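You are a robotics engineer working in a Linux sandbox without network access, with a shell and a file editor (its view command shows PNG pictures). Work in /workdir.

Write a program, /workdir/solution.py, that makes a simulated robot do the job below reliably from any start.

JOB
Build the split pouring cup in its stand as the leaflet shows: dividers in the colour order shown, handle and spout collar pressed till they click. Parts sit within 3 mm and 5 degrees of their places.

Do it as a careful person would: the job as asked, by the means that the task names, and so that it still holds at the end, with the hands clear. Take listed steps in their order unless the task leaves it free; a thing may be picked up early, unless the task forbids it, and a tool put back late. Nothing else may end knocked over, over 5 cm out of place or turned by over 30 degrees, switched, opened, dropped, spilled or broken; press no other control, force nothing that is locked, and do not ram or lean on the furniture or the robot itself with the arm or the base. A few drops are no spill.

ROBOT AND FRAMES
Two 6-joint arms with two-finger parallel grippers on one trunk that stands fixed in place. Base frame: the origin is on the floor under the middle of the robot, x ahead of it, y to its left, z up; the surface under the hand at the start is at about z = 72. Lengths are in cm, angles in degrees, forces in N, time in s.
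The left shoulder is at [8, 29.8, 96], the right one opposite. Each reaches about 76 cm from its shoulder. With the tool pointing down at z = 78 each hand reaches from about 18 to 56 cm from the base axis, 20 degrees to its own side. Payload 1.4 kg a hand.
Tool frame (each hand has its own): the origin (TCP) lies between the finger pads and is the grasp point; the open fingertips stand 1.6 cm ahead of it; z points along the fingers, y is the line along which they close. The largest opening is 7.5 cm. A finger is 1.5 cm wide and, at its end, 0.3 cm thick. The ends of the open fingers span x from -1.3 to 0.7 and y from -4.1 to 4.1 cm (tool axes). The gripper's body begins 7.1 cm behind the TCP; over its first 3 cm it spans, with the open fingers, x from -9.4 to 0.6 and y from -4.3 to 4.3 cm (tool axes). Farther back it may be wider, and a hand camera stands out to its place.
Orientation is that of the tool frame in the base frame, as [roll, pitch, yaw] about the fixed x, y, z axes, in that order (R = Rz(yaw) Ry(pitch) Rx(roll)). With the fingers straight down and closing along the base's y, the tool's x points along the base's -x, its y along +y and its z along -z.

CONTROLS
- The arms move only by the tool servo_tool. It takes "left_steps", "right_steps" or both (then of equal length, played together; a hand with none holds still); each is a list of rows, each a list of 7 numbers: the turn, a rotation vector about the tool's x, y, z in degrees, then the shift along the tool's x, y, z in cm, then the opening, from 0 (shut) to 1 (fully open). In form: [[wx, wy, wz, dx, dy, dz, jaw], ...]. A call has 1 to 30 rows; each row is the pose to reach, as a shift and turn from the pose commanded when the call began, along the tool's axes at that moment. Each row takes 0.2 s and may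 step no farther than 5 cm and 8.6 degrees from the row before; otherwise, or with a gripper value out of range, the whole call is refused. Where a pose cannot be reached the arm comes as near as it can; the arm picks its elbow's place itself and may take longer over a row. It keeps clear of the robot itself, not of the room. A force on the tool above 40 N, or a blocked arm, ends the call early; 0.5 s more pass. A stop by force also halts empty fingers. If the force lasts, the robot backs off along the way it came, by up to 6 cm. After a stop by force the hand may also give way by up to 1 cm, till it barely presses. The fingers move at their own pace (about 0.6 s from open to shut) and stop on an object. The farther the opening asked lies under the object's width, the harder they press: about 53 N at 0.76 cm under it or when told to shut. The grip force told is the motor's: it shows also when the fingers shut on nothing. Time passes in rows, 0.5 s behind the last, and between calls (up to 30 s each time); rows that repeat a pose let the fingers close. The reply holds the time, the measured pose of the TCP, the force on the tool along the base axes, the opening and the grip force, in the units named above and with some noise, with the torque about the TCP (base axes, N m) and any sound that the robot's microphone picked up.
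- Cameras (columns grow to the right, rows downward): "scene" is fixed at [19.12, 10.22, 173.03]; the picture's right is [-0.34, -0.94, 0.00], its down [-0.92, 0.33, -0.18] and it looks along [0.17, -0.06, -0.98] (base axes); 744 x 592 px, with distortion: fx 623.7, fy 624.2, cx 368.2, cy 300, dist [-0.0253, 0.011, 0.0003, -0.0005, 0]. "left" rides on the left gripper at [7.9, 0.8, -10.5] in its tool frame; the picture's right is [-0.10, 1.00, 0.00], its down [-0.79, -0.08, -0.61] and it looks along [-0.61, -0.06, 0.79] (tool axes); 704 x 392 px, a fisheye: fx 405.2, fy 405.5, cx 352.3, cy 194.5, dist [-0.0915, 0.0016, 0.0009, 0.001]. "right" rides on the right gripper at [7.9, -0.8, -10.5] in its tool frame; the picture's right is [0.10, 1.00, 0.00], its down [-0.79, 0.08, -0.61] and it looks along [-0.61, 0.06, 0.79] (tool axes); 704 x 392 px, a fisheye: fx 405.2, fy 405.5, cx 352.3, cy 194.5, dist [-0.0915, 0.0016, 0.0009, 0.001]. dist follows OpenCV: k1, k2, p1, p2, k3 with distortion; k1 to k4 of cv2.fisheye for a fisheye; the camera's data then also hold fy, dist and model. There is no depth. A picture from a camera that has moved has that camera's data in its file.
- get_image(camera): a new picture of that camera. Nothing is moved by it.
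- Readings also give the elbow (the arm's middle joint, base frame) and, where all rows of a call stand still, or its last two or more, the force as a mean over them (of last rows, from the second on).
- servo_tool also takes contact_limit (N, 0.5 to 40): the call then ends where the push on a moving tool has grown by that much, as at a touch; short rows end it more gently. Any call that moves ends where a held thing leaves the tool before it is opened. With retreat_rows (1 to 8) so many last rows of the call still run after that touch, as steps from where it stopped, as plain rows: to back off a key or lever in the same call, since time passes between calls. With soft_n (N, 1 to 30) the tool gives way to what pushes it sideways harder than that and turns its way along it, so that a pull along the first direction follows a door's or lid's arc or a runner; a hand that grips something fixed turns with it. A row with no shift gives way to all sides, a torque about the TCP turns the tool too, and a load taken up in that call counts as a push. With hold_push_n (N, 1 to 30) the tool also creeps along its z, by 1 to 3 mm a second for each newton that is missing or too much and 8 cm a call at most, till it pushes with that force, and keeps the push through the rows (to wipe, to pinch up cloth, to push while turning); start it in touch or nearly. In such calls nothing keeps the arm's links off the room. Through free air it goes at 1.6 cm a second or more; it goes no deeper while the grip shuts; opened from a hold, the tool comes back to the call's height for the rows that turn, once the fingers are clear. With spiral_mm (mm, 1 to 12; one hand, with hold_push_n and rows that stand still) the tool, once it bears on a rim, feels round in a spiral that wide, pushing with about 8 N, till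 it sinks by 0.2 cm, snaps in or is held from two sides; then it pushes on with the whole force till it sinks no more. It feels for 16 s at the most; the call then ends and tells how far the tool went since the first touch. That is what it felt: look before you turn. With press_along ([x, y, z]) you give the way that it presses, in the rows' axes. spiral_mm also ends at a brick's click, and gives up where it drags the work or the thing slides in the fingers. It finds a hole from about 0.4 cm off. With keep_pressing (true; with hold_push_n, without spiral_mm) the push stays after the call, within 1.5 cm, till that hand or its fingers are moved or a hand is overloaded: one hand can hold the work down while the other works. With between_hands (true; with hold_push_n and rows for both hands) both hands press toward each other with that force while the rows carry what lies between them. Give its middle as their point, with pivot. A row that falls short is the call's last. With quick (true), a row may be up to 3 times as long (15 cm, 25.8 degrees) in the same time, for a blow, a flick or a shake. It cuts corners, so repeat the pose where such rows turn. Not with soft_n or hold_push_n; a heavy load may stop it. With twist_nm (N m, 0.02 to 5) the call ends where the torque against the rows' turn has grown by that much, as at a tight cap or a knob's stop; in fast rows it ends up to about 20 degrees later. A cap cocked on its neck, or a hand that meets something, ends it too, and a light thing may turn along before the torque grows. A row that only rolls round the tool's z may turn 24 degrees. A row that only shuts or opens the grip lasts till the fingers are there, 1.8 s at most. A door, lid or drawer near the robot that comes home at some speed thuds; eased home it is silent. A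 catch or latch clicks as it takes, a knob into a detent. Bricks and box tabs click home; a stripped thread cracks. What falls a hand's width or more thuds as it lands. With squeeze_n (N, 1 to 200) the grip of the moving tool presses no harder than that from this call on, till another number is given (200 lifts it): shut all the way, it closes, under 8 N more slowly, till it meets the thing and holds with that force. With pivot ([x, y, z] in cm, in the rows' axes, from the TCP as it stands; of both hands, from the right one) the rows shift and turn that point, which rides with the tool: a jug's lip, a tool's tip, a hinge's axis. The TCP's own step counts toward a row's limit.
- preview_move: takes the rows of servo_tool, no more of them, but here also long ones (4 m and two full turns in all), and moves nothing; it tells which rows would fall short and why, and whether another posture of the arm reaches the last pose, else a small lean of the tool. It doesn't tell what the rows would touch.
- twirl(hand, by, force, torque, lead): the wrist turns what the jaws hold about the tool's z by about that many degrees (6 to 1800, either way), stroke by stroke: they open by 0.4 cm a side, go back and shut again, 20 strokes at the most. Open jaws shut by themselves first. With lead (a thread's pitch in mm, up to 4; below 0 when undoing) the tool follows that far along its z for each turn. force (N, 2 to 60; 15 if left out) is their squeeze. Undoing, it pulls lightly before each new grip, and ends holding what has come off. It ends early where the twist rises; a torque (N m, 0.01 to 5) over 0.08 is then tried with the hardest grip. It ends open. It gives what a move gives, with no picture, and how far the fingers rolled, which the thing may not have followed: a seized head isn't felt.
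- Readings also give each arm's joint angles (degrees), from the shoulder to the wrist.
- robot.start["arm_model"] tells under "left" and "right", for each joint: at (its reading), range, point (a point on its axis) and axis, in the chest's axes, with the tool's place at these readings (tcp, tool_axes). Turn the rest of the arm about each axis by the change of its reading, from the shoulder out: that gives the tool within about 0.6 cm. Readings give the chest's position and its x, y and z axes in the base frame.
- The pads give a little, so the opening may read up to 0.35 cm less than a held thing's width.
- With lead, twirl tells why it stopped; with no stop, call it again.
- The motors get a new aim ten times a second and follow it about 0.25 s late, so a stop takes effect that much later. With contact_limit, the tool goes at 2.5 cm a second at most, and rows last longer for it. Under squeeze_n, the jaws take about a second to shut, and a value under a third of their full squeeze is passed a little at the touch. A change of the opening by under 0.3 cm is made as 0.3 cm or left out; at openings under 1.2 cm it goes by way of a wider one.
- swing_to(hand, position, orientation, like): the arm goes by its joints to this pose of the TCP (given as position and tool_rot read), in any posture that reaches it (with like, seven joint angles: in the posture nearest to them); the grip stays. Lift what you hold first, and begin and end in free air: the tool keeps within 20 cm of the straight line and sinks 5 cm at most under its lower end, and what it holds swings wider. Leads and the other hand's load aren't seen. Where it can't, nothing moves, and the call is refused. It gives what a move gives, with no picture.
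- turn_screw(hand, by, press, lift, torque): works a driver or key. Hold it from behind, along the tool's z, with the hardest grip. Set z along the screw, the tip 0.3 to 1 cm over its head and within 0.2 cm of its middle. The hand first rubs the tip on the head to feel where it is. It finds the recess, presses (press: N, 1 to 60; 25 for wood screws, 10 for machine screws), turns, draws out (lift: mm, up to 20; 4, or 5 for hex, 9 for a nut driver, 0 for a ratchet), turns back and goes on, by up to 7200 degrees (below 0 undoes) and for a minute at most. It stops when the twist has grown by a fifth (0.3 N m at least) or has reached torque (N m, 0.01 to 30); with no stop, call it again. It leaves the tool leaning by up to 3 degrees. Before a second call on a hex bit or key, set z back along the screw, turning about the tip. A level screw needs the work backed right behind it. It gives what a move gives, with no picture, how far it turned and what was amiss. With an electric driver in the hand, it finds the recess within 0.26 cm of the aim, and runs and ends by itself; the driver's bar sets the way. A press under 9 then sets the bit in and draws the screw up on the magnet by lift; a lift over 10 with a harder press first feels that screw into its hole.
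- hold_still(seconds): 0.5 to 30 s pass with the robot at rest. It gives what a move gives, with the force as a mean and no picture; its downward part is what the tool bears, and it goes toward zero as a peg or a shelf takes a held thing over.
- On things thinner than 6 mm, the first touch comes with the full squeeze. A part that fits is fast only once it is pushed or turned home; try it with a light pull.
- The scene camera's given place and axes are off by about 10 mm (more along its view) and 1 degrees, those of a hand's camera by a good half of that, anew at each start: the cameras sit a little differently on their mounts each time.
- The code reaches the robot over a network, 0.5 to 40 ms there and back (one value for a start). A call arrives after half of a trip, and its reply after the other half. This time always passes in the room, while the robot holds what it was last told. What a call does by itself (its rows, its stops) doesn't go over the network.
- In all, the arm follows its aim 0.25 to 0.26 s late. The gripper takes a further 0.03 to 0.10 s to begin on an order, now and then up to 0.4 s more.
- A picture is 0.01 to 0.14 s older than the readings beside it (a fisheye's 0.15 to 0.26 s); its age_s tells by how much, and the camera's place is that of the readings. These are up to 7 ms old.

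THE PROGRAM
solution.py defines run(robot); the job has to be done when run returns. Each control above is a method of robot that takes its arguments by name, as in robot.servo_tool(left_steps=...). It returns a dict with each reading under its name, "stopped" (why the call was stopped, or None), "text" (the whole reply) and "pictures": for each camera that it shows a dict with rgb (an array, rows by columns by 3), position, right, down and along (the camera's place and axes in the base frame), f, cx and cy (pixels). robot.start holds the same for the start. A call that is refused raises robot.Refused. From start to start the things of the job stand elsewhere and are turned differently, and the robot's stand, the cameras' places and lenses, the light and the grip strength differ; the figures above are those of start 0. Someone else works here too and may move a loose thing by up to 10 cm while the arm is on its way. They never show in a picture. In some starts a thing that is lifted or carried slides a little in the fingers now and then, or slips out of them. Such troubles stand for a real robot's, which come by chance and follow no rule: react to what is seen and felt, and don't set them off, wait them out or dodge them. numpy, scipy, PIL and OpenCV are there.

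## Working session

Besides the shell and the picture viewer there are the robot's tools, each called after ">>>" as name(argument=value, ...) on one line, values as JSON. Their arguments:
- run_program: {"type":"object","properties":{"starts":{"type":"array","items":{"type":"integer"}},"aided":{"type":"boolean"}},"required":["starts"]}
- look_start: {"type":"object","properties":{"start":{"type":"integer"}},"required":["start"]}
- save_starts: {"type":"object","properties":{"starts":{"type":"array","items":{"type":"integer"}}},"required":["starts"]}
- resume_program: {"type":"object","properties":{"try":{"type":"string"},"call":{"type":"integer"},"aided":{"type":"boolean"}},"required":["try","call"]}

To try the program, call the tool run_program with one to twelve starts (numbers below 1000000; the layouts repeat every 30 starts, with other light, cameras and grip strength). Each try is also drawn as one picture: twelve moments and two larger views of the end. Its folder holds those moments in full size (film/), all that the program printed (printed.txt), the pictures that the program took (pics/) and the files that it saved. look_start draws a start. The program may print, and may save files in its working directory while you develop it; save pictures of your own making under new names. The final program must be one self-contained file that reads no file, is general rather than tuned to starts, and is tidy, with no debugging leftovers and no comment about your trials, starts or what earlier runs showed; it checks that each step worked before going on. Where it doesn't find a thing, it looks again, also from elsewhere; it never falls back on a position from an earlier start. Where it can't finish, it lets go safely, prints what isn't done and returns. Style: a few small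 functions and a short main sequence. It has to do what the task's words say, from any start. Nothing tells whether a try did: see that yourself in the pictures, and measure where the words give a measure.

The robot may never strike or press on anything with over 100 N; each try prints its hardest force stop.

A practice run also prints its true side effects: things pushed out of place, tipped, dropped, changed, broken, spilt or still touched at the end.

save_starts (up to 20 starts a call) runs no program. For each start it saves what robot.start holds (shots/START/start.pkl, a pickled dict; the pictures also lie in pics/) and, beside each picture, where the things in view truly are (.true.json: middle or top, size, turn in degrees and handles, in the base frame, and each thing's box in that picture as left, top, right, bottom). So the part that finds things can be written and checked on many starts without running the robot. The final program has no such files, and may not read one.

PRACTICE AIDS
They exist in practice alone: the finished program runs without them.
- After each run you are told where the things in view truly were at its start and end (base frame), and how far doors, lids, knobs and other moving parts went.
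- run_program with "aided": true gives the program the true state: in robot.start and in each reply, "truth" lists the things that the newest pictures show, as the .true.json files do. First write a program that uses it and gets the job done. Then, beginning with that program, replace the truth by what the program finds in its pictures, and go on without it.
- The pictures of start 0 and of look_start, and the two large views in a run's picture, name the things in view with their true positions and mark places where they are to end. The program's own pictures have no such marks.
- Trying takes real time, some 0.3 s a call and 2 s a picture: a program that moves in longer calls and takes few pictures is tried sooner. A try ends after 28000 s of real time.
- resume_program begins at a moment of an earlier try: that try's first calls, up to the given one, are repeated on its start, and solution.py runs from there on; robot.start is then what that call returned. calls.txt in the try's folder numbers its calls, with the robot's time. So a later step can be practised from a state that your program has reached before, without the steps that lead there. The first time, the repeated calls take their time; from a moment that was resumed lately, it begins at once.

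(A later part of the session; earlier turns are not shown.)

>>> run_program(starts=[303,306,309,312,315,318,321,324,327,329])

```text
start 303: the program ran to its end; ended at 1100 s after 524 calls; force stops 1, the hardest at 40 N; side effects: none; picture: runs/065_start303/film.png
truly, at the start (base frame, cm): split cup body middle [64.2, 9.3, 76.2], turned -125.0 degrees; blue divider middle [45.5, 7.3, 77.5], turned -134.0 degrees; yellow divider middle [40.4, 2.2, 77.5], turned -134.0 degrees; purple divider middle [37.9, -0.4, 77.5], turned -134.0 degrees; teal divider middle [48.0, 9.9, 77.5], turned -134.0 degrees; red divider middle [42.9, 4.7, 77.5], turned -134.0 degrees; cup handle middle [34.7, -3.8, 78.1], turned -134.0 degrees; spout collar middle [56.3, 19.7, 73.4], turned 60.0 degrees; divider holder middle [41.1, 2.9, 76.1], turned -134.0 degrees; cup stand middle [49.1, -8.1, 74.1], turned -135.0 degrees; split cup leaflet middle [60.3, -24.6, 85.3], turned -133.0 degrees; yellow painting t-shirt middle [18.6, -40.6, 72.2], its own corners (two of the hem, then the upper outer ends) [[23.3, -68.7, 72.2], [46.8, -45.2, 72.2], [28.4, -14.6, 72.3], [-7.3, -50.3, 72.3]], the middle of its top edge [4.3, -26.2, 72.2], 100% lying open
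truly, at the end (base frame, cm): split cup body middle [48.8, -7.7, 77.4], turned -135.0 degrees; blue divider middle [51.9, -5.4, 78.5], turned -135.0 degrees; yellow divider middle [50.6, -6.8, 78.5], turned -135.0 degrees; purple divider middle [49.3, -8.1, 78.5], turned -135.0 degrees; teal divider middle [47.9, -9.5, 78.5], turned -135.0 degrees; red divider middle [46.6, -10.8, 78.5], turned -135.0 degrees; cup handle middle [45.4, -4.4, 77.8], turned -135.0 degrees; spout collar middle [50.3, -9.2, 82.3], turned -135.0 degrees; split cup leaflet middle [60.3, -24.6, 85.3], turned -133.0 degrees; yellow painting t-shirt middle [18.6, -40.6, 72.2], its own corners (two of the hem, then the upper outer ends) [[23.3, -68.7, 72.2], [46.8, -45.2, 72.2], [28.4, -14.6, 72.3], [-7.3, -50.3, 72.3]], the middle of its top edge [4.3, -26.2, 72.2], 100% lying open; cup stand middle [49.1, -8.1, 74.1], turned -135.0 degrees; divider holder middle [41.0, 2.8, 76.1], turned -135.0 degrees

start 306: the program ran to its end; ended at 1161 s after 565 calls; force stops 0; side effects: none; picture: runs/065_start306/film.png
truly, at the start (base frame, cm): split cup body middle [74.5, 16.2, 76.2], turned -129.0 degrees; blue divider middle [52.8, 11.0, 77.5], turned -133.0 degrees; yellow divider middle [47.8, 5.8, 77.5], turned -133.0 degrees; purple divider middle [45.3, 3.2, 77.5], turned -133.0 degrees; teal divider middle [55.2, 13.6, 77.5], turned -133.0 degrees; red divider middle [50.3, 8.4, 77.5], turned -133.0 degrees; cup handle middle [42.2, -0.3, 78.1], turned -133.0 degrees; spout collar middle [62.8, 23.5, 73.4], turned 71.0 degrees; yellow painting t-shirt middle [29.3, -29.9, 72.2], its own corners (two of the hem, then the upper outer ends) [[33.9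, -58.1, 72.2], [57.4, -34.6, 72.2], [39.0, -4.0, 72.3], [3.3, -39.7, 72.3]], the middle of its top edge [14.9, -15.6, 72.2], 100% lying open; divider holder middle [48.5, 6.5, 76.1], turned -133.0 degrees; cup stand middle [59.7, 2.5, 74.1], turned -135.0 degrees
truly, at the end (base frame, cm): split cup body middle [59.4, 3.0, 77.4], turned -135.0 degrees; blue divider middle [62.6, 5.2, 78.5], turned -135.0 degrees; yellow divider middle [61.3, 3.9, 78.5], turned -135.0 degrees; purple divider middle [59.9, 2.5, 78.5], turned -135.0 degrees; teal divider middle [58.6, 1.1, 78.5], turned -135.0 degrees; red divider middle [57.2, -0.2, 78.5], turned -135.0 degrees; cup handle middle [56.1, 6.3, 77.8], turned -135.0 degrees; spout collar middle [61.0, 1.4, 82.3], turned -135.0 degrees; yellow painting t-shirt middle [29.3, -29.9, 72.2], its own corners (two of the hem, then the upper outer ends) [[33.9, -58.1, 72.2], [57.4, -34.6, 72.2], [39.0, -4.0, 72.3], [3.3, -39.7, 72.3]], the middle of its top edge [14.9, -15.6, 72.2], 100% lying open; divider holder middle [48.4, 6.6, 76.1], turned -133.0 degrees

start 309: the program ran to its end; ended at 1282 s after 612 calls; force stops 0; side effects: none; picture: runs/065_start309/film.png
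truly, at the start (base frame, cm): split cup body middle [72.9, 5.4, 76.2], turned -130.0 degrees; blue divider middle [49.4, 10.2, 77.5], turned -124.0 degrees; yellow divider middle [45.4, 4.3, 77.5], turned -124.0 degrees; purple divider middle [43.3, 1.3, 77.5], turned -124.0 degrees; teal divider middle [51.5, 13.2, 77.5], turned -124.0 degrees; red divider middle [47.4, 7.2, 77.5], turned -124.0 degrees; cup handle middle [40.7, -2.6, 78.1], turned -124.0 degrees; spout collar middle [66.0, 18.9, 73.4], turned 103.0 degrees; divider holder middle [45.9, 5.1, 76.1], turned -124.0 degrees; cup stand middle [56.2, -8.1, 74.1], turned -135.0 degrees; yellow painting t-shirt middle [25.7, -40.6, 72.2], its own corners (two of the hem, then the upper outer ends) [[30.4, -68.7, 72.2], [53.9, -45.2, 72.2], [35.5, -14.6, 72.3], [-0.2, -50.3, 72.3]], the middle of its top edge [11.4, -26.2, 72.2], 100% lying open
truly, at the end (base frame, cm): split cup body middle [55.8, -7.7, 77.4], turned -135.0 degrees; blue divider middle [59.0, -5.5, 78.5], turned -135.0 degrees; yellow divider middle [57.7, -6.8, 78.5], turned -135.0 degrees; purple divider middle [56.3, -8.2, 78.5], turned -135.0 degrees; teal divider middle [55.0, -9.5, 78.5], turned -135.0 degrees; red divider middle [53.6, -10.8, 78.5], turned -135.0 degrees; cup handle middle [52.5, -4.4, 77.8], turned -135.0 degrees; spout collar middle [57.4, -9.3, 82.3], turned -135.0 degrees; yellow painting t-shirt middle [25.7, -40.6, 72.2], its own corners (two of the hem, then the upper outer ends) [[30.4, -68.7, 72.2], [53.9, -45.2, 72.2], [35.5, -14.6, 72.3], [-0.2, -50.3, 72.3]], the middle of its top edge [11.4, -26.2, 72.2], 100% lying open; divider holder middle [45.6, 4.7, 76.1], turned -124.0 degrees; cup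 stand middle [56.2, -8.1, 74.1], turned -135.0 degrees

start 312: the program ran to its end; ended at 1164 s after 526 calls; force stops 0; side effects: none; picture: runs/065_start312/film.png
truly, at the start (base frame, cm): split cup body middle [68.2, 41.1, 76.2], turned 40.0 degrees; blue divider middle [46.7, 17.1, 77.5], turned -84.0 degrees; yellow divider middle [47.4, 10.0, 77.5], turned -84.0 degrees; purple divider middle [47.8, 6.4, 77.5], turned -84.0 degrees; teal divider middle [46.3, 20.7, 77.5], turned -84.0 degrees; red divider middle [47.1, 13.6, 77.5], turned -84.0 degrees; cup handle middle [48.3, 1.7, 78.1], turned -84.0 degrees; spout collar middle [48.6, 34.6, 73.4], turned -103.0 degrees; divider holder middle [47.3, 11.0, 76.1], turned -84.0 degrees; cup stand middle [65.5, 19.0, 74.1], turned -90.0 degrees
truly, at the end (base frame, cm): split cup body middle [64.9, 19.1, 77.4], turned -90.0 degrees; blue divider middle [65.6, 22.9, 78.5], turned -90.0 degrees; yellow divider middle [65.5, 21.0, 78.5], turned -91.0 degrees; purple divider middle [65.6, 19.1, 78.5], turned -91.0 degrees; teal divider middle [65.6, 17.2, 78.5], turned -90.0 degrees; red divider middle [65.6, 15.3, 78.5], turned -91.0 degrees; cup handle middle [60.2, 19.1, 77.8], turned -90.0 degrees; spout collar middle [67.1, 19.1, 82.3], turned -90.0 degrees; divider holder middle [47.4, 10.7, 76.1], turned -84.0 degrees

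start 315: the program ran to its end; ended at 1177 s after 556 calls; force stops 0; side effects: none; picture: runs/065_start315/film.png
truly, at the start (base frame, cm): split cup body middle [66.9, 16.9, 76.2], turned 52.0 degrees; blue divider middle [43.3, 14.8, 77.5], turned -126.0 degrees; yellow divider middle [39.1, 9.0, 77.5], turned -126.0 degrees; purple divider middle [36.9, 6.1, 77.5], turned -126.0 degrees; teal divider middle [45.4, 17.8, 77.5], turned -126.0 degrees; red divider middle [41.2, 11.9, 77.5], turned -126.0 degrees; cup handle middle [34.2, 2.3, 78.1], turned -126.0 degrees; spout collar middle [57.8, 27.7, 73.4], turned -119.0 degrees; divider holder middle [39.6, 9.8, 76.1], turned -126.0 degrees; cup stand middle [49.1, -1.0, 74.1], turned -135.0 degrees; yellow painting t-shirt middle [18.7, -33.5, 72.2], its own corners (two of the hem, then the upper outer ends) [[23.3, -61.6, 72.2], [46.8, -38.1, 72.2], [28.4, -7.5, 72.3], [-7.3, -43.2, 72.3]], the middle of its top edge [4.3, -19.2, 72.2], 100% lying open
truly, at the end (base frame, cm): split cup body middle [48.7, -0.7, 77.4], turned -135.0 degrees; blue divider middle [51.9, 1.5, 78.5], turned -135.0 degrees; yellow divider middle [50.5, 0.2, 78.5], turned -135.0 degrees; purple divider middle [49.2, -1.1, 78.5], turned -135.0 degrees; teal divider middle [47.8, -2.4, 78.5], turned -135.0 degrees; red divider middle [46.6, -3.8, 78.5], turned -135.0 degrees; cup handle middle [45.4, 2.7, 77.8], turned -135.0 degrees; spout collar middle [50.3, -2.2, 82.3], turned -135.0 degrees; yellow painting t-shirt middle [18.7, -33.5, 72.2], its own corners (two of the hem, then the upper outer ends) [[23.3, -61.6, 72.2], [46.8, -38.1, 72.2], [28.4, -7.5, 72.3], [-7.3, -43.2, 72.3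]], the middle of its top edge [4.3, -19.2, 72.2], 100% lying open; divider holder middle [39.5, 9.8, 76.1], turned -126.0 degrees

start 318: the program ran to its end; ended at 1142 s after 534 calls; force stops 0; side effects: none; picture: runs/065_start318/film.png
truly, at the start (base frame, cm): split cup body middle [61.6, 10.3, 76.2], turned -23.0 degrees; blue divider middle [44.0, 5.1, 77.5], turned -151.0 degrees; yellow divider middle [37.7, 1.6, 77.5], turned -151.0 degrees; purple divider middle [34.6, -0.1, 77.5], turned -151.0 degrees; teal divider middle [47.2, 6.8, 77.5], turned -151.0 degrees; red divider middle [40.9, 3.4, 77.5], turned -151.0 degrees; cup handle middle [30.5, -2.4, 78.1], turned -151.0 degrees; spout collar middle [56.8, 26.3, 73.4], turned -128.0 degrees; split cup leaflet middle [63.6, -18.8, 85.3], turned -134.0 degrees; divider holder middle [38.6, 2.1, 76.1], turned -151.0 degrees; cup stand middle [52.7, -4.6, 74.1], turned -135.0 degrees; yellow painting t-shirt middle [22.2, -37.0, 72.2], its own corners (two of the hem, then the upper outer ends) [[26.8, -65.2, 72.2], [50.3, -41.6, 72.2], [31.9, -11.1, 72.3], [-3.8, -46.8, 72.3]], the middle of its top edge [7.8, -22.7, 72.2], 100% lying open
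truly, at the end (base frame, cm): split cup body middle [52.2, -4.2, 77.4], turned -135.0 degrees; blue divider middle [55.4, -2.0, 78.5], turned -135.0 degrees; yellow divider middle [54.1, -3.3, 78.5], turned -135.0 degrees; purple divider middle [52.7, -4.7, 78.5], turned -135.0 degrees; teal divider middle [51.4, -6.0, 78.5], turned -135.0 degrees; red divider middle [50.0, -7.4, 78.5], turned -135.0 degrees; cup handle middle [48.9, -0.9, 77.8], turned -136.0 degrees; spout collar middle [53.8, -5.8, 82.3], turned -135.0 degrees; yellow painting t-shirt middle [22.2, -37.0, 72.2], its own corners (two of the hem, then the upper outer ends) [[26.8, -65.2, 72.2], [50.3, -41.6, 72.2], [31.9, -11.1, 72.3], [-3.8, -46.8, 72.3]], the middle of its top edge [7.8, -22.7, 72.2], 100% lying open; split cup leaflet middle [63.6, -18.8, 85.3], turned -134.0 degrees; divider holder middle [38.6, 2.2, 76.1], turned -151.0 degrees

start 321: the program ran to its end; ended at 1524 s after 701 calls; force stops 0; side effects: none; picture: runs/065_start321/film.png
truly, at the start (base frame, cm): split cup body middle [64.5, 1.3, 76.2], turned 122.0 degrees; blue divider middle [47.2, 7.2, 77.5], turned -135.0 degrees; yellow divider middle [42.1, 2.2, 77.5], turned -135.0 degrees; purple divider middle [39.6, -0.4, 77.5], turned -135.0 degrees; teal divider middle [49.8, 9.8, 77.5], turned -135.0 degrees; red divider middle [44.7, 4.7, 77.5], turned -135.0 degrees; cup handle middle [36.3, -3.7, 78.1], turned -135.0 degrees; spout collar middle [60.6, 23.6, 73.4], turned 108.0 degrees; divider holder middle [42.8, 2.9, 76.1], turned -135.0 degrees; cup stand middle [52.7, -11.7, 74.1], turned -135.0 degrees; yellow painting t-shirt middle [22.2, -44.1, 72.2], its own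 corners (two of the hem, then the upper outer ends) [[26.8, -72.3, 72.2], [50.3, -48.7, 72.2], [31.9, -18.1, 72.3], [-3.8, -53.8, 72.3]], the middle of its top edge [7.8, -29.8, 72.2], 100% lying open; split cup leaflet middle [79.0, -14.1, 85.3], turned -141.0 degrees
truly, at the end (base frame, cm): split cup body middle [52.2, -11.3, 77.4], turned -134.0 degrees; blue divider middle [55.4, -9.0, 78.5], turned -134.0 degrees; yellow divider middle [54.1, -10.4, 78.5], turned -134.0 degrees; purple divider middle [52.7, -11.7, 78.5], turned -134.0 degrees; teal divider middle [51.4, -13.1, 78.5], turned -134.0 degrees; red divider middle [50.1, -14.4, 78.5], turned -134.0 degrees; cup handle middle [48.8, -8.0, 77.8], turned -134.0 degrees; spout collar middle [53.8, -12.8, 82.3], turned -134.0 degrees; yellow painting t-shirt middle [22.2, -44.1, 72.2], its own corners (two of the hem, then the upper outer ends) [[26.8, -72.3, 72.2], [50.3, -48.7, 72.2], [31.9, -18.1, 72.3], [-3.8, -53.8, 72.3]], the middle of its top edge [7.8, -29.8, 72.2], 100% lying open; cup stand middle [52.7, -11.7, 74.1], turned -135.0 degrees

start 324: the program ran to its end; ended at 1305 s after 611 calls; force stops 0; side effects: none; picture: runs/065_start324/film.png
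truly, at the start (base frame, cm): split cup body middle [75.0, 18.0, 76.2], turned -27.0 degrees; blue divider middle [43.9, 10.9, 77.5], turned -139.0 degrees; yellow divider middle [38.4, 6.2, 77.5], turned -139.0 degrees; purple divider middle [35.7, 3.8, 77.5], turned -139.0 degrees; teal divider middle [46.6, 13.3, 77.5], turned -139.0 degrees; red divider middle [41.1, 8.5, 77.5], turned -139.0 degrees; cup handle middle [32.3, 0.6, 78.1], turned -139.0 degrees; spout collar middle [54.6, 25.8, 73.4], turned 94.0 degrees; divider holder middle [39.2, 6.8, 76.1], turned -139.0 degrees; cup stand middle [56.2, -1.0, 74.1], turned -135.0 degrees; yellow painting t-shirt middle [25.7, -33.5, 72.2], its own corners (two of the hem, then the upper outer ends) [[30.4, -61.6, 72.2], [53.9, -38.1, 72.2], [35.5, -7.5, 72.3], [-0.2, -43.2, 72.3]], the middle of its top edge [11.4, -19.2, 72.2], 100% lying open
truly, at the end (base frame, cm): split cup body middle [55.7, -0.6, 77.4], turned -135.0 degrees; blue divider middle [58.9, 1.6, 78.5], turned -135.0 degrees; yellow divider middle [57.5, 0.3, 78.5], turned -135.0 degrees; purple divider middle [56.2, -1.0, 78.5], turned -135.0 degrees; teal divider middle [54.9, -2.4, 78.5], turned -135.0 degrees; red divider middle [53.5, -3.7, 78.5], turned -135.0 degrees; cup handle middle [52.4, 2.7, 77.8], turned -135.0 degrees; spout collar middle [57.3, -2.2, 82.3], turned -135.0 degrees; yellow painting t-shirt middle [25.7, -33.5, 72.2], its own corners (two of the hem, then the upper outer ends) [[30.4, -61.6, 72.2], [53.9, -38.1, 72.2], [35.5, -7.5, 72.3], [-0.2, -43.2, 72.3]], the middle of its top edge [11.4, -19.2, 72.2], 100% lying open; divider holder middle [39.1, 6.8, 76.1], turned -139.0 degrees

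start 327: the program ran to its end; ended at 1211 s after 575 calls; force stops 0; side effects: none; picture: runs/065_start327/film.png
truly, at the start (base frame, cm): split cup body middle [69.6, 8.2, 76.2], turned 110.0 degrees; blue divider middle [43.3, 8.3, 77.5], turned -143.0 degrees; yellow divider middle [37.5, 3.9, 77.5], turned -143.0 degrees; purple divider middle [34.7, 1.8, 77.5], turned -143.0 degrees; teal divider middle [46.2, 10.5, 77.5], turned -143.0 degrees; red divider middle [40.4, 6.1, 77.5], turned -143.0 degrees; cup handle middle [30.9, -1.1, 78.1], turned -143.0 degrees; spout collar middle [55.8, 19.2, 73.4], turned 85.0 degrees; divider holder middle [38.3, 4.5, 76.1], turned -143.0 degrees; cup stand middle [52.7, -4.6, 74.1], turned -135.0 degrees; yellow painting t-shirt middle [22.2, -37.0, 72.2], its own corners (two of the hem, then the upper outer ends) [[26.8, -65.2, 72.2], [50.4, -41.6, 72.2], [31.9, -11.1, 72.3], [-3.8, -46.8, 72.3]], the middle of its top edge [7.9, -22.7, 72.2], 100% lying open
truly, at the end (base frame, cm): split cup body middle [52.2, -4.1, 77.4], turned -135.0 degrees; blue divider middle [55.4, -1.8, 78.5], turned -135.0 degrees; yellow divider middle [54.0, -3.2, 78.5], turned -135.0 degrees; purple divider middle [52.7, -4.5, 78.5], turned -135.0 degrees; teal divider middle [51.4, -5.9, 78.5], turned -135.0 degrees; red divider middle [50.0, -7.2, 78.5], turned -135.0 degrees; cup handle middle [48.9, -0.7, 77.8], turned -135.0 degrees; spout collar middle [53.8, -5.6, 82.3], turned -135.0 degrees; yellow painting t-shirt middle [22.2, -37.0, 72.2], its own corners (two of the hem, then the upper outer ends) [[26.8, -65.2, 72.2], [50.4, -41.6, 72.2], [31.9, -11.1, 72.3], [-3.8, -46.8, 72.3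]], the middle of its top edge [7.9, -22.7, 72.2], 100% lying open; divider holder middle [38.2, 4.6, 76.1], turned -143.0 degrees

start 329: the program ran to its end; ended at 1169 s after 544 calls; force stops 0; side effects: none; picture: runs/065_start329/film.png
truly, at the start (base frame, cm): split cup body middle [69.7, 12.7, 76.2], turned 86.0 degrees; blue divider middle [47.0, 7.2, 77.5], turned -131.0 degrees; yellow divider middle [42.3, 1.7, 77.5], turned -131.0 degrees; purple divider middle [40.0, -1.0, 77.5], turned -131.0 degrees; teal divider middle [49.4, 9.9, 77.5], turned -131.0 degrees; red divider middle [44.7, 4.5, 77.5], turned -131.0 degrees; cup handle middle [37.0, -4.6, 78.1], turned -131.0 degrees; spout collar middle [57.2, 20.9, 73.4], turned -128.0 degrees; divider holder middle [43.0, 2.5, 76.1], turned -131.0 degrees; cup stand middle [52.7, -4.6, 74.1], turned -135.0 degrees; yellow painting t-shirt middle [22.2, -37.0, 72.2], its own corners (two of the hem, then the upper outer ends) [[26.8, -65.2, 72.2], [50.3, -41.6, 72.2], [31.9, -11.1, 72.3], [-3.8, -46.8, 72.3]], the middle of its top edge [7.8, -22.7, 72.2], 100% lying open
truly, at the end (base frame, cm): split cup body middle [52.3, -4.2, 77.4], turned -135.0 degrees; blue divider middle [55.5, -2.0, 78.5], turned -135.0 degrees; yellow divider middle [54.1, -3.3, 78.5], turned -135.0 degrees; purple divider middle [52.8, -4.7, 78.5], turned -135.0 degrees; teal divider middle [51.4, -6.0, 78.5], turned -135.0 degrees; red divider middle [50.1, -7.4, 78.5], turned -135.0 degrees; cup handle middle [48.9, -0.9, 77.8], turned -135.0 degrees; spout collar middle [53.8, -5.8, 82.3], turned -135.0 degrees; yellow painting t-shirt middle [22.2, -37.0, 72.2], its own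 corners (two of the hem, then the upper outer ends) [[26.8, -65.2, 72.2], [50.3, -41.6, 72.2], [31.9, -11.1, 72.3], [-3.8, -46.8, 72.3]], the middle of its top edge [7.8, -22.7, 72.2], 100% lying open; divider holder middle [42.7, 2.2, 76.1], turned -130.0 degrees
```

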